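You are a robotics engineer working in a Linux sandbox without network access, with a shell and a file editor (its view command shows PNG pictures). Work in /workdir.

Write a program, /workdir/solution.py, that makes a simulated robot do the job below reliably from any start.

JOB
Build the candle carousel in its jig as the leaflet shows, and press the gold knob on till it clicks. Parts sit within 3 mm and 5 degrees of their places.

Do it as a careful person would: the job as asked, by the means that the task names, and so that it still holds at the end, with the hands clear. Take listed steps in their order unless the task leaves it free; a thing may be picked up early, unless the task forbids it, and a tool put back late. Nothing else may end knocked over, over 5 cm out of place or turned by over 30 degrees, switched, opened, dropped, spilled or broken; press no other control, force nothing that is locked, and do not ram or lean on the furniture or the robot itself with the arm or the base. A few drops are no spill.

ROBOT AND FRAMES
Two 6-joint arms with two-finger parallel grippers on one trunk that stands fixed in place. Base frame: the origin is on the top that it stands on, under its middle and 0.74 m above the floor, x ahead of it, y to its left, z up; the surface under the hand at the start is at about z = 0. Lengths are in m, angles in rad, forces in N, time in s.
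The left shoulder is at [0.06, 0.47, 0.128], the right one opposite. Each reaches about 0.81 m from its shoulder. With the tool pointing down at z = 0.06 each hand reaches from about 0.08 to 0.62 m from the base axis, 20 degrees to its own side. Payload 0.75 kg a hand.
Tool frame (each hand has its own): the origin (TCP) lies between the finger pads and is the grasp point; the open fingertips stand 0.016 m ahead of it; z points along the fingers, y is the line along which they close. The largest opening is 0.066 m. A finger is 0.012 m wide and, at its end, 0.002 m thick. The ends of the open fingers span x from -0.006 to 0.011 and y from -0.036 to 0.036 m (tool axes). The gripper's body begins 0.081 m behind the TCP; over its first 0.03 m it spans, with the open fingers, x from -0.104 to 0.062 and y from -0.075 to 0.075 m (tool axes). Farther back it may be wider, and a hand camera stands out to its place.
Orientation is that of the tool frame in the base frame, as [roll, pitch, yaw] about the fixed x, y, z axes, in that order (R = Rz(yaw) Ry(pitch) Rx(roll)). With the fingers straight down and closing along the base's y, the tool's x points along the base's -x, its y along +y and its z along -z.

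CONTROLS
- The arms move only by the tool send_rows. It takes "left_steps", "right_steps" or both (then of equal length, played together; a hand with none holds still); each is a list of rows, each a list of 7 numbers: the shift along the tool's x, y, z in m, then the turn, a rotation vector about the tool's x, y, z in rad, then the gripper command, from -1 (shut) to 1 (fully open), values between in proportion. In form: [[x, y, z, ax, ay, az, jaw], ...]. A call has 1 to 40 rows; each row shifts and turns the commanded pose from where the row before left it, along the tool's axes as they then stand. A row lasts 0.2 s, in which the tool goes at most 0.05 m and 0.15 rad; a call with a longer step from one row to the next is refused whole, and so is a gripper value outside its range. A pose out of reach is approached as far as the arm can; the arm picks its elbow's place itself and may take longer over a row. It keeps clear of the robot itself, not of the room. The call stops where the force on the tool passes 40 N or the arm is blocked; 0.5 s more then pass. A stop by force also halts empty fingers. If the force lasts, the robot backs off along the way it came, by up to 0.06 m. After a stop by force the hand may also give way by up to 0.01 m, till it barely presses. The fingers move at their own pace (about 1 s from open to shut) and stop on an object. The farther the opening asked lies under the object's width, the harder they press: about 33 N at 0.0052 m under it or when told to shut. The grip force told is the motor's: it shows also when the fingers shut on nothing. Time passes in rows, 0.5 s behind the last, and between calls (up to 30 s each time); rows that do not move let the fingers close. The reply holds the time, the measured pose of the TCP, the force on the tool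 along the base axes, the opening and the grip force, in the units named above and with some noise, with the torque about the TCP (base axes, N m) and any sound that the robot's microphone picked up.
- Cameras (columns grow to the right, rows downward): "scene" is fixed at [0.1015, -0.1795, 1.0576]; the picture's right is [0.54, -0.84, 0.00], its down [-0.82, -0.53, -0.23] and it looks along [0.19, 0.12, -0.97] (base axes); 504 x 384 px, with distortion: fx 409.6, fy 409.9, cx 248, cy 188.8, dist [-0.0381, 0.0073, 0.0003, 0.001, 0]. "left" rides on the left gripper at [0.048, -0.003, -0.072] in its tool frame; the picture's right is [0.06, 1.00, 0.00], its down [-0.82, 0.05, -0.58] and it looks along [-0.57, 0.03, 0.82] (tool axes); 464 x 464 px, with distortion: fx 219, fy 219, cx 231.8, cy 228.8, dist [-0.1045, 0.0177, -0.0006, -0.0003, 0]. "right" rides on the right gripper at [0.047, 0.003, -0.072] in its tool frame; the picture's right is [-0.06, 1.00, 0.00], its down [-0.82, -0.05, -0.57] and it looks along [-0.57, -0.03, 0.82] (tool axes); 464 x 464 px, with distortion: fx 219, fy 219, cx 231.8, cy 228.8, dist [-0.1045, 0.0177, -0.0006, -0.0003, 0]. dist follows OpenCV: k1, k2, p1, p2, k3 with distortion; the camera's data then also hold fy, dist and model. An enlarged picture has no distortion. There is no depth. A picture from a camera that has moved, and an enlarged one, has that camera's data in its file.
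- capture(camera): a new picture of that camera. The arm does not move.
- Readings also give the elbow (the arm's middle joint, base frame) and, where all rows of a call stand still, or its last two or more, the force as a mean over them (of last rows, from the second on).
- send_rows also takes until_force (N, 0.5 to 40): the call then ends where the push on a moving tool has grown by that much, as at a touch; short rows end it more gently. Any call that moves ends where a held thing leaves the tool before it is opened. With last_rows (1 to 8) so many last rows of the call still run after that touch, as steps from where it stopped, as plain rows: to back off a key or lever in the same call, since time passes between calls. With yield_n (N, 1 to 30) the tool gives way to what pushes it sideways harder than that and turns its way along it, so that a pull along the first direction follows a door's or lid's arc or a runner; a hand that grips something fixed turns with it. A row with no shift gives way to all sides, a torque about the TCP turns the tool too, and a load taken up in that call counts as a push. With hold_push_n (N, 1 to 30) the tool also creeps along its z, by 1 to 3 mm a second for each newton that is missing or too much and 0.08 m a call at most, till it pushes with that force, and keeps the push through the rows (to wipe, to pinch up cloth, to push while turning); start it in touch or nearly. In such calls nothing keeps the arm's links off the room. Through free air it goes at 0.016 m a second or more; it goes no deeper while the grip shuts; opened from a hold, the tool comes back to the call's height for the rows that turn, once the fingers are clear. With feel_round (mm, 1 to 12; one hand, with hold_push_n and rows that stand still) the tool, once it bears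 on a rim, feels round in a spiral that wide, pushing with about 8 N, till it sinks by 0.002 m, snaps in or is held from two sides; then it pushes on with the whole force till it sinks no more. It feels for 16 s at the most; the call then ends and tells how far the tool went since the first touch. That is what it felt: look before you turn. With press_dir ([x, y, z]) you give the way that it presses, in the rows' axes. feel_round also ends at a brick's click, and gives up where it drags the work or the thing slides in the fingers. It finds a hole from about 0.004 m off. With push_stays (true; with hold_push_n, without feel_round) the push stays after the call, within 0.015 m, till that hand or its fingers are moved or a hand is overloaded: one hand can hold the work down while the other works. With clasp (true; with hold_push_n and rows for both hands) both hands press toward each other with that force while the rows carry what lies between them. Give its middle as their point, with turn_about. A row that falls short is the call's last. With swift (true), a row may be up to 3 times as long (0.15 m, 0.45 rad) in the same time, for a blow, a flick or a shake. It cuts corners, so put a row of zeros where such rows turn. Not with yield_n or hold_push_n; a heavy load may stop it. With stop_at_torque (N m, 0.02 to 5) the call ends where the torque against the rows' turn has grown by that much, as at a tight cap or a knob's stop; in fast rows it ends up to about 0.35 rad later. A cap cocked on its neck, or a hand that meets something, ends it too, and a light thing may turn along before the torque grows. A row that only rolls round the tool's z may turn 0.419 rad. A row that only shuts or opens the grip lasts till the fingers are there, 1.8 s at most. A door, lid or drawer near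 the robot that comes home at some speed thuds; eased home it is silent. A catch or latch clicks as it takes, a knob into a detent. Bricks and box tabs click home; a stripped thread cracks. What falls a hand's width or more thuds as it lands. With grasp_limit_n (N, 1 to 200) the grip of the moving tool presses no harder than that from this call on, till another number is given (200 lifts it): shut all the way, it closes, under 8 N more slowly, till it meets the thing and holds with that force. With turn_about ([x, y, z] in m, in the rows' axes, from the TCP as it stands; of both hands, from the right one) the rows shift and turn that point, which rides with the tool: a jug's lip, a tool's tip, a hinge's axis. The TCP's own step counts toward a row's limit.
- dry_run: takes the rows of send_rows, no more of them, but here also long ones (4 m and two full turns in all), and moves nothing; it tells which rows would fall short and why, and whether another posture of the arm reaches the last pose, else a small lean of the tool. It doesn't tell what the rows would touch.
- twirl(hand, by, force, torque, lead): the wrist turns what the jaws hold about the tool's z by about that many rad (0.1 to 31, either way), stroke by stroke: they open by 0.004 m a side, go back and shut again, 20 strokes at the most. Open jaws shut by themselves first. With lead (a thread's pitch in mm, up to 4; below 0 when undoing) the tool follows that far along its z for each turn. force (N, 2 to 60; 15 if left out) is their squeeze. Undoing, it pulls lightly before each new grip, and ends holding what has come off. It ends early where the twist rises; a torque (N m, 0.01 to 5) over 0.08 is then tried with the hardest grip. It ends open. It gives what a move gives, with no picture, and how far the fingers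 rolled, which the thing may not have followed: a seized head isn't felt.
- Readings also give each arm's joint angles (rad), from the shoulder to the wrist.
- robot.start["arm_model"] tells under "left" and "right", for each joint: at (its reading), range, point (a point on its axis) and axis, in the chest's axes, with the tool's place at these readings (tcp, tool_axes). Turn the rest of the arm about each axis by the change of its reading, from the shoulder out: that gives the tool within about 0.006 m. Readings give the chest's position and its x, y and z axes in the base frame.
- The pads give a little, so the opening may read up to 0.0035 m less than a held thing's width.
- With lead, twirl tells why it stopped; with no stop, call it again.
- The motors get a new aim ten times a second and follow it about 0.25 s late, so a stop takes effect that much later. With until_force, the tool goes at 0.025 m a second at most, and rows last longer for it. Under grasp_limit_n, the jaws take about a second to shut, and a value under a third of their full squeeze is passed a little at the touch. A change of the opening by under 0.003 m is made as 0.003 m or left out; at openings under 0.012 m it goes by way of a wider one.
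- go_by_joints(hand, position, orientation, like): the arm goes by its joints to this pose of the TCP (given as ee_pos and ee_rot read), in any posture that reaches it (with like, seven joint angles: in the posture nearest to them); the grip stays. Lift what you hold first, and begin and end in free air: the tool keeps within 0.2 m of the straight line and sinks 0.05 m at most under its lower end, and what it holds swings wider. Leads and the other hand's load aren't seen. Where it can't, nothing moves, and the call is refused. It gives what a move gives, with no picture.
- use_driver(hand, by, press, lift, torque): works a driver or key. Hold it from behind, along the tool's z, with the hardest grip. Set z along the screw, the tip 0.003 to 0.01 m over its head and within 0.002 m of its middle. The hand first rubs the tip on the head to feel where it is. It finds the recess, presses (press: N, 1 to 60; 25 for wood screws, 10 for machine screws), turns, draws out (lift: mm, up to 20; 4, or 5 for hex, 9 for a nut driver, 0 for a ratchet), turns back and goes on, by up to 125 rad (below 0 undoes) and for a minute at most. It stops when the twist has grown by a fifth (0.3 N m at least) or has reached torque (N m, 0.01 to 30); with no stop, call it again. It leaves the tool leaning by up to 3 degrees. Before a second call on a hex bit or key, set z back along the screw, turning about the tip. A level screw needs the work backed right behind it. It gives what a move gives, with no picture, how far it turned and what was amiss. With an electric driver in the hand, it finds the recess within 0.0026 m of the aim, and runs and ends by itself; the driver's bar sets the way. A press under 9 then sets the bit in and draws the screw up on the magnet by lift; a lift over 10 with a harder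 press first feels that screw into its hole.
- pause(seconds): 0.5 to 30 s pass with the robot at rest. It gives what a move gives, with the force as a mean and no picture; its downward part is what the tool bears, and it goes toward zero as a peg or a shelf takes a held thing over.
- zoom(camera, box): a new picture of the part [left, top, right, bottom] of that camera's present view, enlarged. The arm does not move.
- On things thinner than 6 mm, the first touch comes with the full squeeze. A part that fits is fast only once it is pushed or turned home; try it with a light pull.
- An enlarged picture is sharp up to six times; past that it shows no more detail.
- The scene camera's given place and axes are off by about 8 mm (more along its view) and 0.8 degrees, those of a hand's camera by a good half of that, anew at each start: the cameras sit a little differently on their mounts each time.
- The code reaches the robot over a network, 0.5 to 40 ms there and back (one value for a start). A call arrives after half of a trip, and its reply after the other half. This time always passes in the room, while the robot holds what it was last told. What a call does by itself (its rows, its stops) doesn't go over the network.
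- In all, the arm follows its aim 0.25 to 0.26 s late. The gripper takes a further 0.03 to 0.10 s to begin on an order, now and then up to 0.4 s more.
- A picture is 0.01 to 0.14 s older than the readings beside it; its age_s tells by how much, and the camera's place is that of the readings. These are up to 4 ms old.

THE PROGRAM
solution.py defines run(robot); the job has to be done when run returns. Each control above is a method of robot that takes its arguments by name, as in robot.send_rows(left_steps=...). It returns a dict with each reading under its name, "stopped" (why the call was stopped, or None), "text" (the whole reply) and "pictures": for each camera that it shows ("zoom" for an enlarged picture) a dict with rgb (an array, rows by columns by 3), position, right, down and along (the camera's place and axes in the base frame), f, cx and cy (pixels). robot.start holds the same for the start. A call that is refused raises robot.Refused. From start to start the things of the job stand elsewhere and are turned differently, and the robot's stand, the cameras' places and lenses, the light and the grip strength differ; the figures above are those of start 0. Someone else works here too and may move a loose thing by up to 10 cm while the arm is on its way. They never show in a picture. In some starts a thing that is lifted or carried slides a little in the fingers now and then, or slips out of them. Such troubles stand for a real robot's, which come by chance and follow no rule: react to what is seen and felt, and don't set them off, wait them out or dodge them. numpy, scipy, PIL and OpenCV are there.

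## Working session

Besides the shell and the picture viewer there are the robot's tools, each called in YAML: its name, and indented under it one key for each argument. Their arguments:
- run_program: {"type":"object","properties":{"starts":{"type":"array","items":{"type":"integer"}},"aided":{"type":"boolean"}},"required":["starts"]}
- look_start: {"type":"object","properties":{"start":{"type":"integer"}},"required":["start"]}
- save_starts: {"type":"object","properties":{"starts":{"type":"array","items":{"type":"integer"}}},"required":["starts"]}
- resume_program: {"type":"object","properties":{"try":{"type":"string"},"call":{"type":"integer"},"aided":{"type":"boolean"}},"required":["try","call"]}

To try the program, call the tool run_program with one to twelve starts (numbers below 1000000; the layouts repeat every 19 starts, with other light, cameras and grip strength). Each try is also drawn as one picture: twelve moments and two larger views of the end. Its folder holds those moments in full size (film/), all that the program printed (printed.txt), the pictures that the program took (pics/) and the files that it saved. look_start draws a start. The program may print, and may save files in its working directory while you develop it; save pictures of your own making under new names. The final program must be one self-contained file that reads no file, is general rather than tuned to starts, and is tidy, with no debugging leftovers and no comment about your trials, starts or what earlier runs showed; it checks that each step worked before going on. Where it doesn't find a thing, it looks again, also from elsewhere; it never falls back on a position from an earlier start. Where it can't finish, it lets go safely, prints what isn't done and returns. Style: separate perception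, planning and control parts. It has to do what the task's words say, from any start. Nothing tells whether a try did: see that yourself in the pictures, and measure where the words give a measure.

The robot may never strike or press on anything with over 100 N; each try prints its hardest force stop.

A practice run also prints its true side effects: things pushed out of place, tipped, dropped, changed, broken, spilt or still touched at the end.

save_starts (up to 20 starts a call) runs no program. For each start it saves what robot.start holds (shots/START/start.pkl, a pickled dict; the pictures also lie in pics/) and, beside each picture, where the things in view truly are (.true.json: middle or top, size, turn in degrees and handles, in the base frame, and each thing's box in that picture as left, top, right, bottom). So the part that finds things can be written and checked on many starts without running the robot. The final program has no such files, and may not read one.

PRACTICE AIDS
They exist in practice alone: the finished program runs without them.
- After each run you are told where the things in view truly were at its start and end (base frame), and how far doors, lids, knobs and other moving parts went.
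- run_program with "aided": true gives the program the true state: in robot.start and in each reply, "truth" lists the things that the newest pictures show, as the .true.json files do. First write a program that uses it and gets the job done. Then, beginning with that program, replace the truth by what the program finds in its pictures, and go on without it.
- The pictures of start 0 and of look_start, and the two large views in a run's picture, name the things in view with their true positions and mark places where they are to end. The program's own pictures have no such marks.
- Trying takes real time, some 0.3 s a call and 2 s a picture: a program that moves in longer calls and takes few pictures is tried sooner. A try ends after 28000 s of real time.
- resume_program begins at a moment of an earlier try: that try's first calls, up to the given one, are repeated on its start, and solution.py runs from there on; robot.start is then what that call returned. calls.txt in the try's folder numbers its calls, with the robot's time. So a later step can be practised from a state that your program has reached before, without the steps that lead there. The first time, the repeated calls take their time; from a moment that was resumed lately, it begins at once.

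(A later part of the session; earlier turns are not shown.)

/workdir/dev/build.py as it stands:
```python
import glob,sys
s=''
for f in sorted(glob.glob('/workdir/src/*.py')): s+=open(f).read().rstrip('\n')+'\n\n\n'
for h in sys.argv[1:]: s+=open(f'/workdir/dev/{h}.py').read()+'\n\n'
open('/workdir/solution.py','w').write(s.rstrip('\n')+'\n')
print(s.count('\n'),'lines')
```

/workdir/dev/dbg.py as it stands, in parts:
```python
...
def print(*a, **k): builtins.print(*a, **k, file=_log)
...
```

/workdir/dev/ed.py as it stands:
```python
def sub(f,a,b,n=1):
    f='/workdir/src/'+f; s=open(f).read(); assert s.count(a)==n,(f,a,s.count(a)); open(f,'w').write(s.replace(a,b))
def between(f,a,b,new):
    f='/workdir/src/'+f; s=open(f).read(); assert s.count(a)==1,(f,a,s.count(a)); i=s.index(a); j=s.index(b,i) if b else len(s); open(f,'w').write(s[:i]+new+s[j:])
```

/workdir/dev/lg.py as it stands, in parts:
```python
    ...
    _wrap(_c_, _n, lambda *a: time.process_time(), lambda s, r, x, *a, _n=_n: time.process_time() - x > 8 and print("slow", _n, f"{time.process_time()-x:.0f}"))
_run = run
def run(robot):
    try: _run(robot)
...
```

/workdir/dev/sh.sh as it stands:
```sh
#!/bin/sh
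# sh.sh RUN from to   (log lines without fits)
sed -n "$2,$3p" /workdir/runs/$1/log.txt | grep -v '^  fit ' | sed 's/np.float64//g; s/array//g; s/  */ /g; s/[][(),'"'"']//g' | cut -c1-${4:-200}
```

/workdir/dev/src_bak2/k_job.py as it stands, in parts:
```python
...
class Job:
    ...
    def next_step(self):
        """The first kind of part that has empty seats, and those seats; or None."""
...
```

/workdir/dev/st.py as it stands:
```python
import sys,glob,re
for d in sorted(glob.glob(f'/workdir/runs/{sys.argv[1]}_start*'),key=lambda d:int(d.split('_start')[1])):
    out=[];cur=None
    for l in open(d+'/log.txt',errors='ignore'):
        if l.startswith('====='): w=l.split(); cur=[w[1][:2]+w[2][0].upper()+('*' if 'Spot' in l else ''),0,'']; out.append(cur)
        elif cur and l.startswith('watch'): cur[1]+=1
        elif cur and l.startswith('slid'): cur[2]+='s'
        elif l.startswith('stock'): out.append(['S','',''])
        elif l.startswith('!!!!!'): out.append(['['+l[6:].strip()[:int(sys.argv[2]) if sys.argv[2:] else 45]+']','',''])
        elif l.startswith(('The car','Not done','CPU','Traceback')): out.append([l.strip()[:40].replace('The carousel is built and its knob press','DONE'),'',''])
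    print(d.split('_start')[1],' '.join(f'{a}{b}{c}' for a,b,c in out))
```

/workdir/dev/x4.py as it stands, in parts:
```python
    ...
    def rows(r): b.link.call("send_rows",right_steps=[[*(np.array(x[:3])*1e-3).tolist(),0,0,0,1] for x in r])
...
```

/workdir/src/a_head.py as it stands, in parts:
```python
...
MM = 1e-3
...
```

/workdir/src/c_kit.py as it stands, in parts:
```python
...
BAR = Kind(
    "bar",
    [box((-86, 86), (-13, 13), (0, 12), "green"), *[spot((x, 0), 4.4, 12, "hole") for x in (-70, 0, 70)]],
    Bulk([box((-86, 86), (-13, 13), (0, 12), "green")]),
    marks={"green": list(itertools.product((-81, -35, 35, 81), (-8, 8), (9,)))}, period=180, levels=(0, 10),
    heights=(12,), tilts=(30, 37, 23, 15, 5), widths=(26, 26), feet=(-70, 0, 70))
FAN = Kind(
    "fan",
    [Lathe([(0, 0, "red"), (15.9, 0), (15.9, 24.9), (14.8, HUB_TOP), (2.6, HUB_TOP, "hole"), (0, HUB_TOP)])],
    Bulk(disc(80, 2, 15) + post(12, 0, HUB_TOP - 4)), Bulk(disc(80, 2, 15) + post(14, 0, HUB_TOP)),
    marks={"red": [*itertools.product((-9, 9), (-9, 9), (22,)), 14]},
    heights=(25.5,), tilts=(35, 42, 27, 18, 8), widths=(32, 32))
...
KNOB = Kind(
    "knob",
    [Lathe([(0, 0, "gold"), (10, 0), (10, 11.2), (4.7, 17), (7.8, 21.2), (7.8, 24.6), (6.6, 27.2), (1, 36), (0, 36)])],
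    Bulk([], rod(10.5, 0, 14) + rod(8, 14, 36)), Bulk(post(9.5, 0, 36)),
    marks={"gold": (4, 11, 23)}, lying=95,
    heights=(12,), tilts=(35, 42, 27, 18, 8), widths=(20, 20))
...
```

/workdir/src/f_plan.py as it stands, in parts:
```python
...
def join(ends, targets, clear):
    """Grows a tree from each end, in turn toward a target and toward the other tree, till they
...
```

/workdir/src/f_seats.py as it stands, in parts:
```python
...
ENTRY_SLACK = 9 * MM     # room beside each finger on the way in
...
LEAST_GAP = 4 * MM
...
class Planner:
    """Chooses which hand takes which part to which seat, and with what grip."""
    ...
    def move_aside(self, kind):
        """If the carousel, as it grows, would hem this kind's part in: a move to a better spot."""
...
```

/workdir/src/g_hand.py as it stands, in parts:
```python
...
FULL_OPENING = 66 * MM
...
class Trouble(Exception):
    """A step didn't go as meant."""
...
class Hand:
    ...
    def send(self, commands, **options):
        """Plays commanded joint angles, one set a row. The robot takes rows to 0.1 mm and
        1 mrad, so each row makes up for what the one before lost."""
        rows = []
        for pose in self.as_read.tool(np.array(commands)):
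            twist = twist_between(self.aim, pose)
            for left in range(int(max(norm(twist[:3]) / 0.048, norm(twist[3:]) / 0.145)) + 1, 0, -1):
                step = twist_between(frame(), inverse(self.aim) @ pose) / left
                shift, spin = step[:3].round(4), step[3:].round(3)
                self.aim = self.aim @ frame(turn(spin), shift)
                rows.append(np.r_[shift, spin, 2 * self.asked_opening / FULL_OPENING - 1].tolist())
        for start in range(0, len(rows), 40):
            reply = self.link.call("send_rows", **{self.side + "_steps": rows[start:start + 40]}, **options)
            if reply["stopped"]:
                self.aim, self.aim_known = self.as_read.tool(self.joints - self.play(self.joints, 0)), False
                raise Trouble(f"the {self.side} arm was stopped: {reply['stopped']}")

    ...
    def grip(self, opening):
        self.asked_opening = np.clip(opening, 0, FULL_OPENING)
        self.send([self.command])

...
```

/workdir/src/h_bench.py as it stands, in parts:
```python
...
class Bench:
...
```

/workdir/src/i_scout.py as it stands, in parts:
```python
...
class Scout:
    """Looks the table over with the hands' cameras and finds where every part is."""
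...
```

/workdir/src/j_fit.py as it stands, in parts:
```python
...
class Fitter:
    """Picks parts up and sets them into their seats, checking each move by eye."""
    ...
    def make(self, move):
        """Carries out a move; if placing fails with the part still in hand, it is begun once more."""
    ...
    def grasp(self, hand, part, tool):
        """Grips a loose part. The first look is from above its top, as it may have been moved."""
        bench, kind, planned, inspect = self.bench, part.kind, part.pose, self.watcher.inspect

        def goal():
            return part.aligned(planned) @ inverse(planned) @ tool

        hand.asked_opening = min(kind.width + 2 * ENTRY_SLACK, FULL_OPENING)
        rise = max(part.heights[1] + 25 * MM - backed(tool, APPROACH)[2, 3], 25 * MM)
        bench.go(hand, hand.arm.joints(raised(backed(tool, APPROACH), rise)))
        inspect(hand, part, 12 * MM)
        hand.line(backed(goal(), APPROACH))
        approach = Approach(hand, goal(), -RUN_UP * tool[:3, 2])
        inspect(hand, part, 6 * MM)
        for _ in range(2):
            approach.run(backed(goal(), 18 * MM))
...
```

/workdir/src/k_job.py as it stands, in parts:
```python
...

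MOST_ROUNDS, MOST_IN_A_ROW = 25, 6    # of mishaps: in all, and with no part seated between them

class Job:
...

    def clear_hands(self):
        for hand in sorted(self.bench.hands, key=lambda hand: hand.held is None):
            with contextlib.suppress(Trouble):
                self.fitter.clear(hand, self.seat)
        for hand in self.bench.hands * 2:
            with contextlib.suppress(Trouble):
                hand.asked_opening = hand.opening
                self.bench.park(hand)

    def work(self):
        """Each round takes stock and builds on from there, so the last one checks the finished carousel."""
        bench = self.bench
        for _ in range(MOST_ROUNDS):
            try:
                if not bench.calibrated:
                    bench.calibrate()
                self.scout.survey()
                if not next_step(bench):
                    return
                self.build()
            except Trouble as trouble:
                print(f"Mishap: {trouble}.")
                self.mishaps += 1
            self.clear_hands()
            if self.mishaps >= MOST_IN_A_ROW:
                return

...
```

```bash
cd /workdir; python3 dev/st.py 027 70; grep -c HEARD runs/027*/log.txt | tr '\n' ' '; grep -h '^slid' runs/027*/log.txt runs/026*/log.txt; cat > dev/fin.py <<'EOF'
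import sys,glob
for d in sorted(glob.glob(f'/workdir/runs/{sys.argv[1]}_start*'),key=lambda d:int(d.split('_start')[1])):
    L=open(d+'/log.txt').read().split('\n')
    for i,l in enumerate(L):
        if l.startswith('stock'):
            o=[]
            for m in L[i+1:]:
                if not m.startswith('     '): break
                w=m.split()
                if w[0]!='base': o.append(w[0][:2]+w[w.index('sup')+1].lstrip('0')+('' if w[-1]=='seated' else "'")+('!' if float(w[w.index('lean')+1])>8 else ''))
            print(d.split('_start')[1],l.split()[1],' '.join(sorted(o)))
EOF
python3 dev/fin.py 027
```

```text
41 S tuL5 snR5 snL5 snL5 caR9 caR5 caR5 caR7 piL5 piL6 baL11 faL5 knR8 S DONE CPU 287 t=1204 call 994
42 S tuR5 snR6 snR6 snL8 caR5 caR5 caR5 caR5 piR6 piL7 baR10 faR5 knR7 S DONE CPU 331 t=1277 call 966
44 S tuR7 snR5 snL5 snL5 caR6 caR10 caR6 caR6s piL5 piL8 baL12 faR6 knR8 S DONE CPU 332 t=1317 call 1041
45 S tuL5 snL5 snR5 snL5 caR6 caR7 caR6 caR6 piR6 piL5 baL12 faR5 knR7 S DONE CPU 279 t=1113 call 971
46 S tuL5 snL5s snR6 snR5 caR6 caR6 caR5 caR7 piL5 piL7 baL11 faR6 knR6 S DONE CPU 308 t=1250 call 989
47 S knL*2 tuL5 snL7 snL6 snR6 caR6 caR6 caR5 caR7s piL6 piL5 baL11 faR6 knL8 S DONE CPU 301 t=1282 call 1060
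48 S tuL5 snL5 snL6 snL5 caR12 caR6 caR6 caR11 piL6 piL5 baL12 faR6 knR7 S DONE CPU 311 t=1299 call 1088
49 S tuR5 snR5 snL6 snR7 caR7 caR5 caR6 caR7 piR5 piR7 baL*0 [the bar isn't where it was @ inspect call 743] S baL*2 baR12 faR7 knR6 [send_rows was refused: 1.003030303030303 is not a number from -1 to 1 ] [send_rows was refused: 1.003030303030303 is not a number from -1 to 1 ] S DONE CPU 369 t=1452 call 1142
runs/027_start41/log.txt:1 runs/027_start42/log.txt:1 runs/027_start44/log.txt:1 runs/027_start45/log.txt:1 runs/027_start46/log.txt:1 runs/027_start47/log.txt:1 runs/027_start48/log.txt:1 runs/027_start49/log.txt:1 slid 6.4 [ 0.23  0.1  -6.42  0.07  6.56  0.02]
slid 7.1 [-6.15  0.19  3.51 -0.76 -1.93  0.61]
slid 9.2 [ 7.19  0.66  5.68  0.34  1.97 -0.24]
41 10 ba.90' ca.88' ca.92' ca.93' ca.96' fa.61' kn.89' le.59' pi.48' pi.59' sn.70' sn.71' sn.75' tu.82'
41 4 ba1.06 ca1.21 ca1.21 ca1.22 ca1.22 fa.78 kn1.10 le.59' pi1.07 pi1.09 sn1.15 sn1.15 sn1.19 tu1.10
42 10 ba.98' ca.88' ca.89' ca.92' ca.92' fa.70' kn.89' le.47' pi.60' pi.69' sn.70' sn.77' sn.77' tu.68'
42 4 ba1.07 ca1.13 ca1.17 ca1.21 ca1.22 fa.71 kn1.10 le.47' pi1.01 pi1.04 sn1.11 sn1.16 sn1.21 tu1.09
44 10 ba.97' ca.90' ca.90' ca.90' ca.95' fa.57' kn.94' le.48' pi.49' pi.60' sn.61' sn.68' sn.70' tu.65'
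44 4 ba1.04 ca1.15 ca1.18 ca1.18 ca1.21 fa.90 kn1.01 le.48' pi1.02 pi1.09 sn1.07 sn1.08 sn1.09 tu1.09
45 10 ba.95' ca.88' ca.88' ca.89' ca.91' fa.57' kn.89' le.51' pi.54' pi.68' sn.64' sn.69' sn.69' tu.74'
45 4 ba1.10 ca1.20 ca1.20 ca1.20 ca1.21 fa.77 kn1.09 le.51' pi.91 pi1.14 sn1.11 sn1.15 sn1.15 tu1.13
46 10 ba.96' ca.90' ca.91' ca.94' ca.97' fa.63' kn.88' le.59' pi.52' pi.55' sn.60' sn.65' sn.77' tu.72'
46 4 ba1.09 ca1.19 ca1.20 ca1.20 ca1.21 fa.79 kn1.08 le.59' pi1.03 pi1.05 sn1.10 sn1.14 sn1.18 tu1.15
47 10 ba.97' ca.83' ca.90' ca.90' ca.92' fa.56' kn.92' le.49' pi.58' pi.65' sn.59' sn.70' sn.71' tu.68'
47 4 ba1.12 ca1.19 ca1.19 ca1.20 ca1.20 fa.79 kn1.11 le.49' pi.99 pi1.10 sn1.10 sn1.12 sn1.13 tu1.11
48 10 ba.96' ca.89' ca.90' ca.92' ca.94' fa.61' kn.88' le.51' pi.57' pi.58' sn.65' sn.67' sn.72' tu.72'
48 4 ba1.12 ca1.20 ca1.21 ca1.21 ca1.22 fa.83 kn1.12 le.51' pi.98 pi1.16 sn1.14 sn1.14 sn1.16 tu1.08
49 10 ba.98' ca.90' ca.93' ca.94' ca.98' fa.67' kn.93' le.63' pi.55' pi.69' sn.61' sn.73' sn.79' tu.67'
49 14 ba.99' ca1.18 ca1.21 ca1.22 ca1.23 fa.70' kn.93' le.63' pi1.05 pi1.10 sn1.05 sn1.08 sn1.13 tu1.04
49 4 ba1.17 ca1.10 ca1.18 ca1.20 ca1.21 fa.73 kn1.08 le.63' pi.91 pi1.19 sn1.10 sn1.12 sn1.15 tu1.09
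```

```bash
cd /workdir && cp -r src dev/src_bak4 && grep -l 'left the tool\|slid' runs/02[123]*/log.txt | tr '\n' ' '; echo; grep -h 'left the tool' runs/02[123]*/log.txt | cut -c1-200 | head -5; for r in 021 022 023; do python3 dev/st.py $r 30 | grep 's \|\[' | cut -c1-200; done; n=$(grep -n '!!!!' runs/027_start49/log.txt | head -1 | cut -d: -f1); dev/sh.sh 027_start49 $((n-3)) $((n+45)) | grep -v '^ [a-z]* *[0-9-].*sup\| run '
```

```text
runs/022_start19/log.txt runs/022_start20/log.txt runs/022_start23/log.txt runs/022_start24/log.txt runs/022_start33/log.txt runs/022_start36/log.txt runs/023_start0/log.txt runs/023_start11/log.txt runs/023_start12/log.txt runs/023_start15/log.txt runs/023_start18/log.txt runs/023_start9/log.txt 
!!!!! the right arm was stopped: stopped in row 9 (right hand): the held thing left the tool; the commanded pose is now the measured one
<run_path>.Trouble: the right arm was stopped: stopped in row 9 (right hand): the held thing left the tool; the commanded pose is now the measured one
!!!!! the left arm was stopped: stopped in row 12 (left hand): the held thing left the tool; the commanded pose is now the measured one
<run_path>.Trouble: the left arm was stopped: stopped in row 12 (left hand): the held thing left the tool; the commanded pose is now the measured one
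!!!!! the left arm was stopped: stopped in row 4 (left hand): the held thing left the tool; the commanded pose is now the measured one
0 tuL5 snR5 snL5 snR5 caR16 [the candle doesn't go in] Traceback (most recent call last):
6 tuR7 snL6 snR5 snL5 caR17 [the candle doesn't go in] Traceback (most recent call last):
12 knR*5 tuR5 snR5 snR5 snL6 caR16 [the candle doesn't go in] Traceback (most recent call last):
13 knR*5 baL*5 tuR5 snR5 snL6 snL7 caR18 [the candle doesn't go in] Traceback (most recent call last):
15 knR*5 tuR5 snR5 snR5 snR5 caR18 [the candle doesn't go in] Traceback (most recent call last):
19 tuL5 snR5 snL5 snR5 caR6 caR7 caR6 caR9 piR5 piR7 baL*5 baR13 faR0 [the right arm was stopped: sto]
20 knL*5 tuL0s [the left arm was stopped: stop]
22 tuL5 snR6 snL6 snL5 caR7 caR5 caR6 caR16 [the candle doesn't go in] Traceback (most recent call last):
23 knR*5 tuR5s snR7s [the snowman doesn't sit right] Traceback (most recent call last):
24 tuR2s [send_rows was refused: row 1 s]
27 tuR5 snR8 snL6 snL6 caR8 caR5 caR6 caR9 piL8 piL7 baL23 faR0 [the fan isn't where it was] faR7 knR24 [the knob doesn't go in] Traceback (most recent call last):
29 tuL5 snR6 snL5 snL6 caR8 caR6 caR5 caR0 [the candle can't be seated wit] Traceback (most recent call last):
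33 tuL5 snL6 snL6 snL6 caR12 caR7 caR5 caR*5 caL6 piL7 piL6 baL13 [the left arm was stopped: stop]
35 tuR5 snL5 snL5 snL5 caR7 caR5 caR9 caR6 piL5 piL8 baL17 faR0 [the fan isn't where it was] faR5 knR30 [the knob doesn't go in] Traceback (most recent call last):
36 tuL5 snR14 snL5 snL6 caR5 caR6 caR11s caR8 piL5 piL5 baL17 faR8 knR26 [the knob doesn't go in] Traceback (most recent call last):
0 tuL6 snR6 snR5 snR6 caR6 caR5 caR5 caR5 piR5 piR9 baL29 faR13ss [the fan doesn't go in] Traceback (most recent call last):
2 knL*5 tuR5 snL5 snR5 snL10 caR6 caR6 caR7 caR6 piR7 piL9 baL11 faR5 knR5 [send_rows was refused: row 1 s]
7 knR*5 tuL0 [the turntable isn't where it w] tuL5 snR6 snL6 snR5 caR6 caR7 caR6 caR5 piR5 piL10 baL20
9 knL*5 tuL5 snR9 snL5 snR7 caR8 caR9 caR10s caR6 piL7 piL7 baL10
11 knR*5 tuR6 snR5 snL5 snR5 caR8 caR5 caR8 caR6 piR5 piR7 baL*5 baR14s faR6 knR4 [send_rows was refused: row 1 s]
12 knR*5 tuR6 snL5 snR6 snL5 caR9s caR7 caR6 caR5 piR9s piL7 baL9
18 tuR5 snL5 snR5 snL5 caR6 caR5 caR5 caR5 piR6 piR6 baL13 faR0 [the right arm was stopped: sto]
!!!!! the bar isnt where it was @ inspect call 743
Mishap: the bar isnt where it was.
> clear left t=1025 call 743
> withdraw left t=1025 call 743
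> clear right t=1025 call 743
> withdraw right t=1025 call 743
stock 14 views cpu 35 t=1107 call 818
slow survey 43
===== bar left Spot 511.97 224.06 -0.17 -> 217.4 28.37 0.  tilt 23 merit 2.9 t=1107 call 818
inspect bar 510.67 223.98 0.22 lean 0.8 yaw -20 sup 0.99 moved 1.5
inspect bar 510.88 224.05 -0.06 lean 0.4 yaw -20 sup 0.99 moved 0.4
inspect bar 510.62 223.86 -0.35 lean 0.7 yaw -20 sup 0.99 moved 0.5
gripped 25.5 t=1151 call 831
watch 0.91 d=0.8 510.05 223.08 46.09 w=25.5 fz=-3.2 t=1153 call 836
watch 0.91 d=0.1 217.08 28.02 29.34 w=25.5 fz=-0.1 t=1161 call 841
> set_down left t=1161 call 841
 go_on short 1.1 miss 0.7 load 5.2
> release left t=1166 call 844
confirm 1.00 0.58 0.36 lean 0.1 t=1170 call 851
===== bar right Seat 216.92 28.12 0.  ->  331.19 -134.77 147.  tilt 30 merit 2.4 t=1170 call 851
```

```bash
cd /workdir/dev && python3 - <<'EOF'
from ed import *
sub('g_hand.py','''                rows.append(np.r_[shift, spin, 2 * self.asked_opening / FULL_OPENING - 1].tolist())''','''                rows.append(np.r_[shift, spin, min(2 * self.asked_opening / FULL_OPENING - 1, 1)].tolist())''')
sub('g_hand.py','self.asked_opening = np.clip(opening, 0, FULL_OPENING)','self.asked_opening = opening')
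sub('j_fit.py','hand.asked_opening = min(kind.width + 2 * ENTRY_SLACK, FULL_OPENING)','hand.asked_opening = kind.width + 2 * ENTRY_SLACK')
between('k_job.py','MOST_ROUNDS, MOST','    def clear_hands','''MOST_ROUNDS = 25     # of taking stock and building on
MOST_MISHAPS = 6     # with no part seated between them
MOST_REGRIPS = 5


class Job:
    def __init__(self, robot):
        self.bench = Bench(robot)
        self.scout, self.fitter = Scout(self.bench), Fitter(self.bench)
        self.mishaps, self.seat = 0, None
        self.late_parts = [KNOB, FAN, BAR]    # still to be judged for whether they would get hemmed in

    def build(self):
        """Fills the seats in the leaflet's order, after moving aside what would get hemmed in."""
        regrips = 0
        while step := next_step(self.bench):
            planner = Planner(self.bench, max(LEAST_GAP - self.mishaps // 2 * 1.5 * MM, MM), whim=0.3 * self.mishaps)
            move = planner.move_aside(self.late_parts[0]) if self.late_parts else planner.move(*step)
            if move:
                self.seat = move.seat
                self.fitter.make(move)
                regrips, self.mishaps = (0, 0) if move.part.seat else (regrips + 1, self.mishaps)
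                if regrips > MOST_REGRIPS:
                    raise Trouble(f"no good grip on the {move.part.kind.name} is found")
            self.late_parts = self.late_parts[1:]

''')
sub('k_job.py','MOST_IN_A_ROW','MOST_MISHAPS')
sub('k_job.py','''            except Trouble as trouble:
                print(f"Mishap: {trouble}.")''','''            except (Trouble, ValueError, IndexError) as trouble:
                print(f"Mishap: {trouble}.")''')
s=open('lg.py').read()
s=s.replace('''_run = run
''','''for _c_, _n in ((Job, "build"), (Scout, "survey"), (Bench, "calibrate")):
    def _mk(old):
        def new(self):
            try: return old(self)
            except (ValueError, IndexError): print("!!!!! BUG", traceback.format_exc()); raise
        return new
    setattr(_c_, _n, _mk(getattr(_c_, _n)))
_run = run
''')
open('lg.py','w').write(s)
EOF
cd ..; python3 dev/build.py dbg lg
```

```text
2743 lines
```

run_program:
  starts: [18,19,20,23,24,33]

```text
start 18: the program ran to its end; ended at 1715 s after 1263 calls; force stops 0; side effects: none; picture: runs/028_start18/film.png
truly, at the start (base frame, m): spindle turntable middle [0.19, 0.122, 0.089], turned -90.0 degrees; snowman figure middle [0.162, -0.126, 0.028], turned -138.0 degrees; snowman figure middle [0.272, 0.214, 0.028], turned 151.0 degrees; snowman figure middle [0.167, -0.06, 0.028], turned 91.0 degrees; taper candle middle [0.46, -0.272, 0.038], turned -90.0 degrees; taper candle middle [0.46, -0.327, 0.038], turned -90.0 degrees; taper candle middle [0.46, -0.382, 0.038], turned -90.0 degrees; taper candle middle [0.46, -0.437, 0.038], turned -90.0 degrees; turned pillar middle [0.385, 0.093, 0.082], turned -90.0 degrees; turned pillar middle [0.385, 0.027, 0.082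], turned -90.0 degrees; bridge bar middle [0.498, -0.019, 0.013], turned 113.0 degrees; fan wheel middle [0.186, -0.333, 0.013], turned -176.0 degrees; spindle knob middle [0.526, -0.214, 0.018], turned 91.0 degrees; carousel base middle [0.33, -0.13, 0.024], turned -90.0 degrees; ball knob middle [0.352, 0.335, 0.01], turned 0.0 degrees; ball knob middle [0.296, 0.335, 0.01], turned 0.0 degrees
truly, at the end (base frame, m): spindle turntable middle [0.33, -0.13, 0.115], turned -117.0 degrees; snowman figure middle [0.332, -0.161, 0.062], turned 158.0 degrees; snowman figure middle [0.356, -0.113, 0.062], turned -126.0 degrees; snowman figure middle [0.303, -0.116, 0.062], turned -143.0 degrees; taper candle middle [0.269, -0.192, 0.056], turned -99.0 degrees; taper candle middle [0.392, -0.068, 0.056], turned 142.0 degrees; taper candle middle [0.268, -0.069, 0.056], turned -31.0 degrees; taper candle middle [0.392, -0.192, 0.056], turned 174.0 degrees; turned pillar middle [0.33, -0.06, 0.084], turned 180.0 degrees; turned pillar middle [0.33, -0.2, 0.084], turned 21.0 degrees; bridge bar middle [0.331, -0.13, 0.153], turned 90.0 degrees; fan wheel middle [0.33, -0.13, 0.18], turned 18.0 degrees; spindle knob middle [0.33, -0.13, 0.211], turned 86.0 degrees; square top frame middle [0.3, 0.46, 0.017], turned -90.0 degrees; ball knob middle [0.296, 0.335, 0.01], turned 0.0 degrees; ball knob middle [0.352, 0.335, 0.01], turned 0.0 degrees

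start 19: the program ran to its end; ended at 1409 s after 1097 calls; force stops 0; side effects: none; picture: runs/028_start19/film.png
truly, at the start (base frame, m): spindle turntable middle [0.285, 0.243, 0.089], turned -144.0 degrees; snowman figure middle [0.509, 0.026, 0.028], turned -11.0 degrees; snowman figure middle [0.475, -0.105, 0.028], turned -14.0 degrees; snowman figure middle [0.263, 0.069, 0.028], turned -56.0 degrees; taper candle middle [0.46, -0.272, 0.038], turned -90.0 degrees; taper candle middle [0.46, -0.327, 0.038], turned -90.0 degrees; taper candle middle [0.46, -0.382, 0.038], turned -90.0 degrees; taper candle middle [0.46, -0.437, 0.038], turned -90.0 degrees; turned pillar middle [0.385, 0.093, 0.082], turned -90.0 degrees; turned pillar middle [0.385, 0.027, 0.082], turned -90.0 degrees; bridge bar middle [0.448, 0.226, 0.006], turned 49.0 degrees; fan wheel middle [0.161, -0.322, 0.013], turned -86.0 degrees; spindle knob middle [0.154, -0.149, 0.018], turned 63.0 degrees; carousel base middle [0.33, -0.13, 0.024], turned -90.0 degrees; ball knob middle [0.352, 0.335, 0.01], turned 0.0 degrees; ball knob middle [0.296, 0.335, 0.01], turned 0.0 degrees
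truly, at the end (base frame, m): spindle turntable middle [0.33, -0.13, 0.115], turned 91.0 degrees; snowman figure middle [0.315, -0.157, 0.062], turned 9.0 degrees; snowman figure middle [0.314, -0.103, 0.062], turned -176.0 degrees; snowman figure middle [0.361, -0.129, 0.062], turned 98.0 degrees; taper candle middle [0.392, -0.068, 0.056], turned 135.0 degrees; taper candle middle [0.392, -0.192, 0.056], turned 158.0 degrees; taper candle middle [0.268, -0.192, 0.056], turned -25.0 degrees; taper candle middle [0.268, -0.068, 0.056], turned -22.0 degrees; turned pillar middle [0.33, -0.06, 0.084], turned -180.0 degrees; turned pillar middle [0.33, -0.2, 0.084], turned 23.0 degrees; bridge bar middle [0.33, -0.13, 0.153], turned -90.0 degrees; fan wheel middle [0.33, -0.13, 0.18], turned -66.0 degrees; spindle knob middle [0.33, -0.13, 0.211], turned 141.0 degrees; square top frame middle [0.3, 0.46, 0.017], turned -90.0 degrees; ball knob middle [0.352, 0.335, 0.01], turned 0.0 degrees; ball knob middle [0.296, 0.335, 0.01], turned 0.0 degrees

start 20: the program ran to its end; ended at 1322 s after 1044 calls; force stops 0; side effects: none; picture: runs/028_start20/film.png
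truly, at the start (base frame, m): spindle turntable middle [0.348, 0.397, 0.089], turned 91.0 degrees; snowman figure middle [0.404, 0.3, 0.028], turned -46.0 degrees; snowman figure middle [0.151, 0.069, 0.028], turned -35.0 degrees; snowman figure middle [0.49, -0.071, 0.028], turned -41.0 degrees; taper candle middle [0.46, -0.122, 0.038], turned -90.0 degrees; taper candle middle [0.46, -0.177, 0.038], turned -90.0 degrees; taper candle middle [0.46, -0.232, 0.038], turned -90.0 degrees; turned pillar middle [0.385, 0.243, 0.082], turned -90.0 degrees; turned pillar middle [0.385, 0.177, 0.082], turned -90.0 degrees; bridge bar middle [0.132, 0.232, 0.006], turned -92.0 degrees; fan wheel middle [0.192, -0.249, 0.013], turned 151.0 degrees; spindle knob middle [0.537, -0.007, 0.018], turned 115.0 degrees; carousel base middle [0.33, 0.02, 0.024], turned -90.0 degrees; carousel leaflet middle [0.679, 0.02, 0.133], turned -90.0 degrees; ball knob middle [0.352, 0.485, 0.01], turned 0.0 degrees; ball knob middle [0.296, 0.485, 0.01], turned 0.0 degrees
truly, at the end (base frame, m): spindle turntable middle [0.33, 0.02, 0.115], turned -79.0 degrees; snowman figure middle [0.3, 0.014, 0.062], turned 82.0 degrees; snowman figure middle [0.34, 0.049, 0.062], turned 27.0 degrees; snowman figure middle [0.35, -0.003, 0.062], turned 107.0 degrees; taper candle middle [0.268, -0.042, 0.056], turned -66.0 degrees; taper candle middle [0.392, -0.041, 0.056], turned -81.0 degrees; taper candle middle [0.268, 0.083, 0.056], turned 166.0 degrees; taper candle middle [0.391, 0.082, 0.056], turned -82.0 degrees; turned pillar middle [0.33, 0.09, 0.084], turned 179.0 degrees; turned pillar middle [0.33, -0.05, 0.084], turned -142.0 degrees; bridge bar middle [0.33, 0.02, 0.153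], turned -90.0 degrees; fan wheel middle [0.33, 0.02, 0.18], turned 88.0 degrees; spindle knob middle [0.33, 0.02, 0.211], turned 108.0 degrees; ball knob middle [0.352, 0.485, 0.01], turned 0.0 degrees; ball knob middle [0.296, 0.485, 0.01], turned 0.0 degrees; ball knob middle [0.408, 0.485, 0.01], turned 0.0 degrees

start 23: the program ran to its end; ended at 1241 s after 956 calls; force stops 0; side effects: none; picture: runs/028_start23/film.png
truly, at the start (base frame, m): spindle turntable middle [0.111, -0.172, 0.089], turned -161.0 degrees; snowman figure middle [0.263, 0.14, 0.028], turned -45.0 degrees; snowman figure middle [0.295, 0.089, 0.028], turned -119.0 degrees; snowman figure middle [0.089, -0.064, 0.028], turned 42.0 degrees; taper candle middle [0.46, -0.322, 0.038], turned -90.0 degrees; taper candle middle [0.46, -0.377, 0.038], turned -90.0 degrees; taper candle middle [0.46, -0.432, 0.038], turned -90.0 degrees; taper candle middle [0.46, -0.487, 0.038], turned -90.0 degrees; turned pillar middle [0.385, 0.043, 0.082], turned -90.0 degrees; turned pillar middle [0.385, -0.023, 0.082], turned -90.0 degrees; bridge bar middle [0.506, -0.155, 0.006], turned -64.0 degrees; fan wheel middle [0.298, -0.491, 0.013], turned -100.0 degrees; spindle knob middle [0.197, -0.27, 0.018], turned 63.0 degrees; tin roof middle [0.465, 0.41, 0.035], turned -90.0 degrees; square top frame middle [0.3, 0.41, 0.017], turned -90.0 degrees; lantern base middle [0.32, 0.61, 0.015], turned -90.0 degrees
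truly, at the end (base frame, m): spindle turntable middle [0.329, -0.181, 0.115], turned 102.0 degrees; snowman figure middle [0.32, -0.21, 0.062], turned -31.0 degrees; snowman figure middle [0.36, -0.174, 0.062], turned -6.0 degrees; snowman figure middle [0.309, -0.158, 0.062], turned 168.0 degrees; taper candle middle [0.268, -0.242, 0.056], turned -24.0 degrees; taper candle middle [0.391, -0.118, 0.056], turned 150.0 degrees; taper candle middle [0.267, -0.119, 0.056], turned -30.0 degrees; taper candle middle [0.391, -0.243, 0.056], turned -179.0 degrees; turned pillar middle [0.329, -0.11, 0.084], turned -83.0 degrees; turned pillar middle [0.33, -0.251, 0.084], turned 22.0 degrees; bridge bar middle [0.329, -0.18, 0.153], turned -90.0 degrees; fan wheel middle [0.329, -0.181, 0.18], turned 73.0 degrees; spindle knob middle [0.329, -0.181, 0.211], turned 168.0 degrees; square top frame middle [0.3, 0.41, 0.017], turned -90.0 degrees; tin roof middle [0.465, 0.41, 0.035], turned -90.0 degrees; ball knob middle [0.296, 0.285, 0.01], turned 0.0 degrees

start 24: the program ran to its end; ended at 1221 s after 997 calls; force stops 0; side effects: none; picture: runs/028_start24/film.png
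truly, at the start (base frame, m): spindle turntable middle [0.127, 0.152, 0.089], turned 92.0 degrees; snowman figure middle [0.325, 0.197, 0.028], turned 121.0 degrees; snowman figure middle [0.459, 0.303, 0.028], turned 57.0 degrees; snowman figure middle [0.486, -0.053, 0.028], turned -96.0 degrees; taper candle middle [0.46, -0.122, 0.038], turned -90.0 degrees; taper candle middle [0.46, -0.177, 0.038], turned -90.0 degrees; taper candle middle [0.46, -0.232, 0.038], turned -90.0 degrees; taper candle middle [0.46, -0.287, 0.038], turned -90.0 degrees; turned pillar middle [0.385, 0.243, 0.082], turned -90.0 degrees; turned pillar middle [0.385, 0.177, 0.082], turned -90.0 degrees; bridge bar middle [0.337, 0.375, 0.006], turned 159.0 degrees; fan wheel middle [0.169, -0.207, 0.013], turned 118.0 degrees; spindle knob middle [0.484, 0.158, 0.018], turned 111.0 degrees; carousel base middle [0.33, 0.02, 0.024], turned -90.0 degrees; carousel leaflet middle [0.643, -0.044, 0.133], turned -90.0 degrees; ball knob middle [0.296, 0.485, 0.01], turned 0.0 degrees
truly, at the end (base frame, m): spindle turntable middle [0.33, 0.021, 0.115], turned 29.0 degrees; snowman figure middle [0.346, -0.006, 0.062], turned -176.0 degrees; snowman figure middle [0.299, 0.021, 0.062], turned -177.0 degrees; snowman figure middle [0.346, 0.048, 0.062], turned -167.0 degrees; taper candle middle [0.392, 0.083, 0.056], turned 60.0 degrees; taper candle middle [0.268, -0.041, 0.056], turned -59.0 degrees; taper candle middle [0.268, 0.083, 0.056], turned 24.0 degrees; taper candle middle [0.392, -0.041, 0.056], turned 76.0 degrees; turned pillar middle [0.331, 0.091, 0.084], turned 121.0 degrees; turned pillar middle [0.33, -0.049, 0.084], turned -141.0 degrees; bridge bar middle [0.331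, 0.021, 0.153], turned 90.0 degrees; fan wheel middle [0.33, 0.021, 0.18], turned 127.0 degrees; spindle knob middle [0.33, 0.021, 0.211], turned 170.0 degrees; ball knob middle [0.352, 0.485, 0.01], turned 0.0 degrees; ball knob middle [0.296, 0.485, 0.01], turned 0.0 degrees; ball knob middle [0.408, 0.485, 0.01], turned 0.0 degrees

start 33: the program ran to its end; ended at 1519 s after 1175 calls; force stops 0; side effects: none; picture: runs/028_start33/film.png
truly, at the start (base frame, m): spindle turntable middle [0.241, 0.299, 0.089], turned -1.0 degrees; snowman figure middle [0.324, 0.188, 0.028], turned 69.0 degrees; snowman figure middle [0.271, 0.442, 0.028], turned -107.0 degrees; snowman figure middle [0.278, 0.395, 0.028], turned 96.0 degrees; taper candle middle [0.46, -0.122, 0.038], turned -90.0 degrees; taper candle middle [0.46, -0.177, 0.038], turned -90.0 degrees; taper candle middle [0.46, -0.232, 0.038], turned -90.0 degrees; taper candle middle [0.46, -0.287, 0.038], turned -90.0 degrees; turned pillar middle [0.385, 0.243, 0.082], turned -90.0 degrees; turned pillar middle [0.385, 0.177, 0.082], turned -90.0 degrees; bridge bar middle [0.551, 0.269, 0.006], turned -55.0 degrees; fan wheel middle [0.201, -0.211, 0.013], turned 128.0 degrees; spindle knob middle [0.415, -0.155, 0.018], turned -178.0 degrees; carousel base middle [0.33, 0.02, 0.024], turned -90.0 degrees; ball knob middle [0.352, 0.485, 0.01], turned 0.0 degrees; ball knob middle [0.296, 0.485, 0.01], turned 0.0 degrees
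truly, at the end (base frame, m): spindle turntable middle [0.33, 0.02, 0.115], turned 56.0 degrees; snowman figure middle [0.356, 0.003, 0.062], turned 110.0 degrees; snowman figure middle [0.302, 0.006, 0.062], turned -155.0 degrees; snowman figure middle [0.332, 0.051, 0.062], turned -72.0 degrees; taper candle middle [0.268, 0.082, 0.056], turned -67.0 degrees; taper candle middle [0.392, -0.042, 0.056], turned -75.0 degrees; taper candle middle [0.268, -0.042, 0.056], turned -60.0 degrees; taper candle middle [0.392, 0.081, 0.056], turned -75.0 degrees; turned pillar middle [0.33, -0.05, 0.084], turned 45.0 degrees; turned pillar middle [0.33, 0.09, 0.084], turned -37.0 degrees; bridge bar middle [0.33, 0.02, 0.153], turned -90.0 degrees; fan wheel middle [0.33, 0.02, 0.18], turned 148.0 degrees; spindle knob middle [0.33, 0.02, 0.211], turned -121.0 degrees; ball knob middle [0.352, 0.485, 0.01], turned 0.0 degrees; ball knob middle [0.296, 0.485, 0.01], turned 0.0 degrees; ball knob middle [0.408, 0.485, 0.01], turned 0.0 degrees
```

```bash
cd /workdir; python3 dev/st.py 028 70; python3 dev/fin.py 028 | grep '!'; grep '^slid' runs/028*/log.txt | cut -c10-
```

```text
18 S tuR6 snL5 snR6 snL6 caR6 caR7 caR5 caR6 piR8 piR5 baL11 faR1s [the fan can't be made out in the fingers @ watch call 910] [the fan can't be made out in the fingers @ watch call 917] [the fan can't be made out in the fingers @ watch call 924] [there is no place to set the fan down @ put_away call 926] S S S faR8 knR6 S DONE CPU 533 t=1715 call 1263
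19 S tuL5 snR5 snR6 snR5 caR5 caR6 caR7 caR7 piR7 piR7 baL0 [the bar isn't where it was @ inspect call 746] S baL11 faR5s knR6 S DONE CPU 338 t=1410 call 1097
20 S tuL5 snL5 snL6 snR5 caR5 caR5 caR7 caR5 piL5 piL7 baR11 faR0 [the right arm was stopped: stopped in row 5 (right hand): the held thi] S faR5 knL6 S DONE CPU 336 t=1322 call 1044
23 S tuR7 snR6 snR5 snL6 caR5 caR7 caR5 caR5 piR6 piL5 baR11 faR5 knR7 S DONE CPU 305 t=1241 call 956
24 S tuR5 snL5 snR5 snL5 caR10 caR5 caR6 caR7 piL5 piL7 baL10 faL5 knL7 S DONE CPU 270 t=1220 call 997
33 S tuL5 snR1 [the right arm was stopped: stopped in row 19 (right hand): the held th] S snR7 snL5 snL6 caR5 caR9 caR9 caR8 piL6 piL5 baL11 faL6 knR7 S DONE CPU 379 t=1519 call 1175
33 14 ba.92' ca.88' ca.89' ca.91' ca.93' fa.59' kn.91' le.60' pi.59' pi.66' sn.63' sn.67' sn.83'! tu1.18
start18/log.txt:slid 10.7 [ 9.04 -0.55 -5.78  0.3  31.97 -0.36]
start19/log.txt:slid 11.8 [ 6.28  2.58 -9.68 -1.16 31.89  1.93]
```

```bash
cd /workdir && n=$(grep -n '===== fan' runs/028_start18/log.txt | head -1 | cut -d: -f1); sed -n "$n,$((n+130))p" runs/028_start18/log.txt | grep -v '^     [a-eg-z]\| run ' | sed 's/np.float64//g; s/array//g; s/  */ /g; s/[][(),'"'"']//g' | cut -c1-130 | head -75
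```

```text
===== fan right Seat  185.3 -333.23 0.17 ->  329.73 -129.57 166.59 tilt 35 merit 2.9 t=1177 call 879
 fit 207 fitting: fan 0.58  0.23 1.06 0.29 -0.03 0.02 -0.01
 fit 208 fitting: fan 0.58  0.23 1.07 0.29 -0.03 0.02 -0.01
 fit 209 fitting: fan 0.58  0.2 1.07 0.27 -0.04 0.03 -0. 
inspect fan  185.5 -332.16 0.44 lean 0.1 yaw -1 sup 0.58 moved 1.1
 fit 210 fitting: fan 0.56 -0.25 0.11 0.18 -0.06 0.03 -0.03
 fit 211 fitting: fan 0.57 -0.23 0.1 0.2 -0.06 0.03 -0.03
 fit 212 fitting: fan 0.56 -0.26 0.12 0.18 -0.06 0.02 -0.03
inspect fan  185.26 -332.06 0.63 lean 0.1 yaw -1 sup 0.57 moved 0.3
 fit 213 fitting: fan 0.62  0.33 -0.26 -0.17 -0.13 -0.06 -0.06
inspect fan  185.6 -332.32 0.46 lean 0.2 yaw -1 sup 0.62 moved 0.5
gripped 30.8 t=1205 call 894
 fit 214 fitting: fan 0.18  2.09 -0.42 0.47 -0.27 -0.88 0. 
 fit 215 fitting: fan 0.24 -0.5 2.17 -1.62 -1.91 -5.02 0.11
 fit 216 fitting: fan 0.27  0.03 0.18 0.26 -0.65 -1.88 0.07
 fit 217 fitting: fan 0.29 -0.35 0.85 -1.08 -1.03 -2.57 0.05
 fit 218 fitting: fan 0.34 -2.89 2. -0.59 1.81 2.66 0.33
 fit 219 fitting: fan 0.24 -1. 2.37 0.26 -1.45 -3.89 0.1 
 fit 220 fitting: fan 0.18  2.49 -0.52 0.8 -0.18 -0.55 0. 
 fit 221 fitting: fan 0.26 -1.03 2.48 -1.91 -1.58 -4.3 0.11
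 fit 222 fitting: fan 0.28  0.41 0.01 0.35 -0.49 -2.02 0.14
 fit 223 fitting: fan 0.24 -1.16 1.68 -1.49 -0.82 -1.72 -0.01
 fit 224 fitting: fan 0.37 -3.01 1.84 -0.6 1.26 2.2 0.15
 fit 225 fitting: fan 0.26 -1.41 2.69 0.05 -1. -3.34 0.15
slid 10.7  9.04 -0.55 -5.78 0.3 31.97 -0.36
watch 0.37 d=10.7  191.67 -335.57 164.76 w=30.6 fz=-3.1 t=1210 call 899
 fit 226 fitting: fan 0.27  0.74 -0.85 -0.79 -1.37 -1.55 0.03; lens 0.45 -0.41 -0.02 -0.23 -0.04 0.12 0.03; lens 0.55 -0.61 -0.32 
 fit 227 fitting: fan 0.30  1.91 2.06 0.15 -1.28 -1.95 0.13; lens 0.40  0.08 -0.09 1.05 -0.13 0.01 -0.02; lens 0.61 -0.9 -1.44 -1.
 fit 228 fitting: fan 0.25  0.54 -0.02 -1.24 -0.03 -0.53 0.07; lens 0.41 -0.45 0.49 -0.13 -0.13 0.05 -0.01; lens 0.55 -0.7 -0.95 -
 fit 229 fitting: fan 0.25  0.73 0.06 0.02 -0.58 -0.97 0.04; lens 0.35  0.05 -0.05 0.33 -0.06 0.04 0. ; lens 0.59 -0.81 -0.9 -0.89
 fit 230 fitting: fan 0.24 -0.06 4.18 -0.69 0.14 -0.02 0.02; lens 0.32  0.3 -0.48 0.5 -0.01 0.13 -0.03; lens 0.58 -1.02 -0.85 -0.8
 fit 231 fitting: fan 0.16 -0.04 1.88 -1.54 -2.48 -2.11 0.02; lens 0.41 -0.62 0.25 -0.43 0. 0.04 0.04; lens 0.44 -0.31 -0.08 -0.08
 fit 232 fitting: fan 0.24  0.64 -0.66 -0.65 -1.17 -1.11 0.01; lens 0.41 -0.45 0.15 -0.16 -0.02 0.13 0.02; lens 0.55 -0.43 -1.04 -
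 fit 233 fitting: fan 0.25 0.18 0.6 0.17 0.69 0.16 0. ; lens 0.43 -0.19 0.22 -0.03 -0.05 0.08 -0. ; lens 0.53 -0.24 -0.86 -0.25 -0
 fit 234 fitting: fan 0.25  0.23 -0.39 0.36 -0.29 -0.57 0.01; lens 0.43 -0.44 0.14 -0.1 -0.04 0.12 0.02; lens 0.55 -0.39 -1.02 -1.
 fit 235 fitting: fan 0.18  1.88 -1.53 -0.43 -1.99 -1.53 0.03; lens 0.39 -0.3 0.24 -0.12 0.02 0.12 0.01; lens 0.51 -0.64 -1.27 -1.
 fit 236 fitting: fan 0.24 -1.79 2.35 0.42 1.55 0.79 0.12; lens 0.36  0.3 -0.61 0.24 -0. 0.15 -0.01; lens 0.57 -0.62 -1.02 -1.2 -0
!!!!! the fan cant be made out in the fingers @ watch call 910
> back_out right t=1238 call 912
 fit 237 fitting: fan 0.30  0.09 1.04 -0.31 0.6 0.29 -0.01
 fit 238 fitting: fan 0.28  0.4 0.24 0.04 0.24 -0.28 -0. 
 fit 239 fitting: fan 0.29  0.87 0.71 0.61 -0.37 -0.73 0.01
 fit 240 fitting: fan 0.28  0.69 2.06 0.6 0.16 -0.63 -0.09
 fit 241 fitting: fan 0.26 -0.79 0.66 -0.02 -0.54 -0.45 0.05
 fit 242 fitting: fan 0.31  0.25 0.29 -0.15 1.84 1.17 -0.04
 fit 243 fitting: fan 0.28  0.44 2.06 -0.46 -0.12 -0.44 -0.05
 fit 244 fitting: fan 0.31  0.1 0.09 0.03 0.26 -0.11 -0.01
 fit 245 fitting: fan 0.30  2.14 -1.86 -0.41 -1.67 -1.45 0.03
 fit 246 fitting: fan 0.32 -0.14 0.79 0.89 2.63 1.78 -0.05
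 fit 247 fitting: fan 0.28  1.35 1. -0.42 -2.38 -2.31 -0.01
!!!!! the fan cant be made out in the fingers @ watch call 917
Mishap: the fan cant be made out in the fingers.
> clear right t=1239 call 917
> back_out right t=1244 call 919
 fit 248 fitting: fan 0.29  0.27 0.28 -0.26 0.66 0.44 -0.01
 fit 249 fitting: fan 0.32  0.12 1.35 -0.17 -0.41 -0.83 0.01
 fit 250 fitting: fan 0.29  0.64 -0.15 0.65 -0.18 -0.36 0. 
 fit 251 fitting: fan 0.29  0.86 1.89 0.56 0.26 -0.41 -0.08
 fit 252 fitting: fan 0.28  1.41 1.68 -1.08 0.6 0.31 0.02
 fit 253 fitting: fan 0.33  0.34 0.27 -0.24 0.99 0.51 -0.01
 fit 254 fitting: fan 0.32  0.08 0.05 0.02 0.23 -0.09 -0. 
 fit 255 fitting: fan 0.32  0.77 -0.25 0.69 0.08 -0.23 -0. 
 fit 256 fitting: fan 0.28  2.3 0.49 0.51 -1.3 -1.61 -0.04
 fit 257 fitting: fan 0.23  1.52 0.79 -0.23 -3.13 -2.63 0.03
!!!!! the fan cant be made out in the fingers @ watch call 924
> put_away right t=1248 call 926
!!!!! there is no place to set the fan down @ put_away call 926
> release right t=1251 call 928
> clear left t=1254 call 931
> withdraw left t=1254 call 931
stock 14 views cpu 38 t=1345 call 1006
stock 24 views cpu 46 t=1425 call 1058
 fan 482.35 -47.88 1.74 lean 0.6 yaw -0 sup 0.39
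stock 34 views cpu 47 t=1512 call 1111
 fan 481.77 -47.74 2.32 lean 1.2 yaw -0 sup 0.38
```

```bash
cd /workdir && python3 - <<'EOF'
import cv2,numpy as np
r='runs/028_start18/'
a=[cv2.imread(r+f'fit{n}.jpg') for n in (213,224,227)]
row=np.hstack(a[:2]); b=a[2]
W=max(row.shape[1],b.shape[1])
im=np.vstack([np.pad(x,((0,0),(0,W-x.shape[1]),(0,0))) for x in (row,b)])
cv2.imwrite('out/m.png',cv2.resize(im,None,fx=.8,fy=.8,interpolation=cv2.INTER_AREA))
EOF
grep -n 'fit 25[78]\|fit 26' runs/028_start18/log.txt | head -3 | cut -c1-100;  python3 dev/fin.py 028 | grep '^18'
```

```text
53:  fit 26 fitting: turntable 0.76 [-0.57 -0.01  0.04  0.01 -0.11  0.15]; lens 0.77 [-0.65  0.34  0
596:  fit 257 fitting: fan 0.23 [ 1.52  0.79 -0.23 -3.13 -2.63  0.03]
652:  fit 258 fitting: fan 0.51 [-0.34 -0.28  0.66  0.05  0.16 -0.39]
18 10 ba.85' ca.81' ca.88' ca.88' ca.92' fa.53' kn.73' le.69' pi.56' pi.70' sn.63' sn.67' sn.69' tu.66'
18 14 ba1.20 ca1.07 ca1.15 ca1.20 ca1.22 kn.90' le.69' pi.99 pi1.10 sn1.03 sn1.06 sn1.09 tu1.05
18 24 ba1.23 ca1.18 ca1.21 ca1.21 ca1.23 fa.39' kn.90' le.69' pi1.01 pi1.11 sn1.03 sn1.09 sn1.10 tu1.02
18 34 ba1.22 ca1.16 ca1.21 ca1.22 ca1.22 fa.38' kn.88' le.69' pi1.05 pi1.11 sn1.09 sn1.11 sn1.12 tu1.08
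18 4 ba1.10 ca1.19 ca1.19 ca1.20 ca1.21 fa.85 kn1.09 le.69' pi1.01 pi1.07 sn1.15 sn1.17 sn1.17 tu1.07
```

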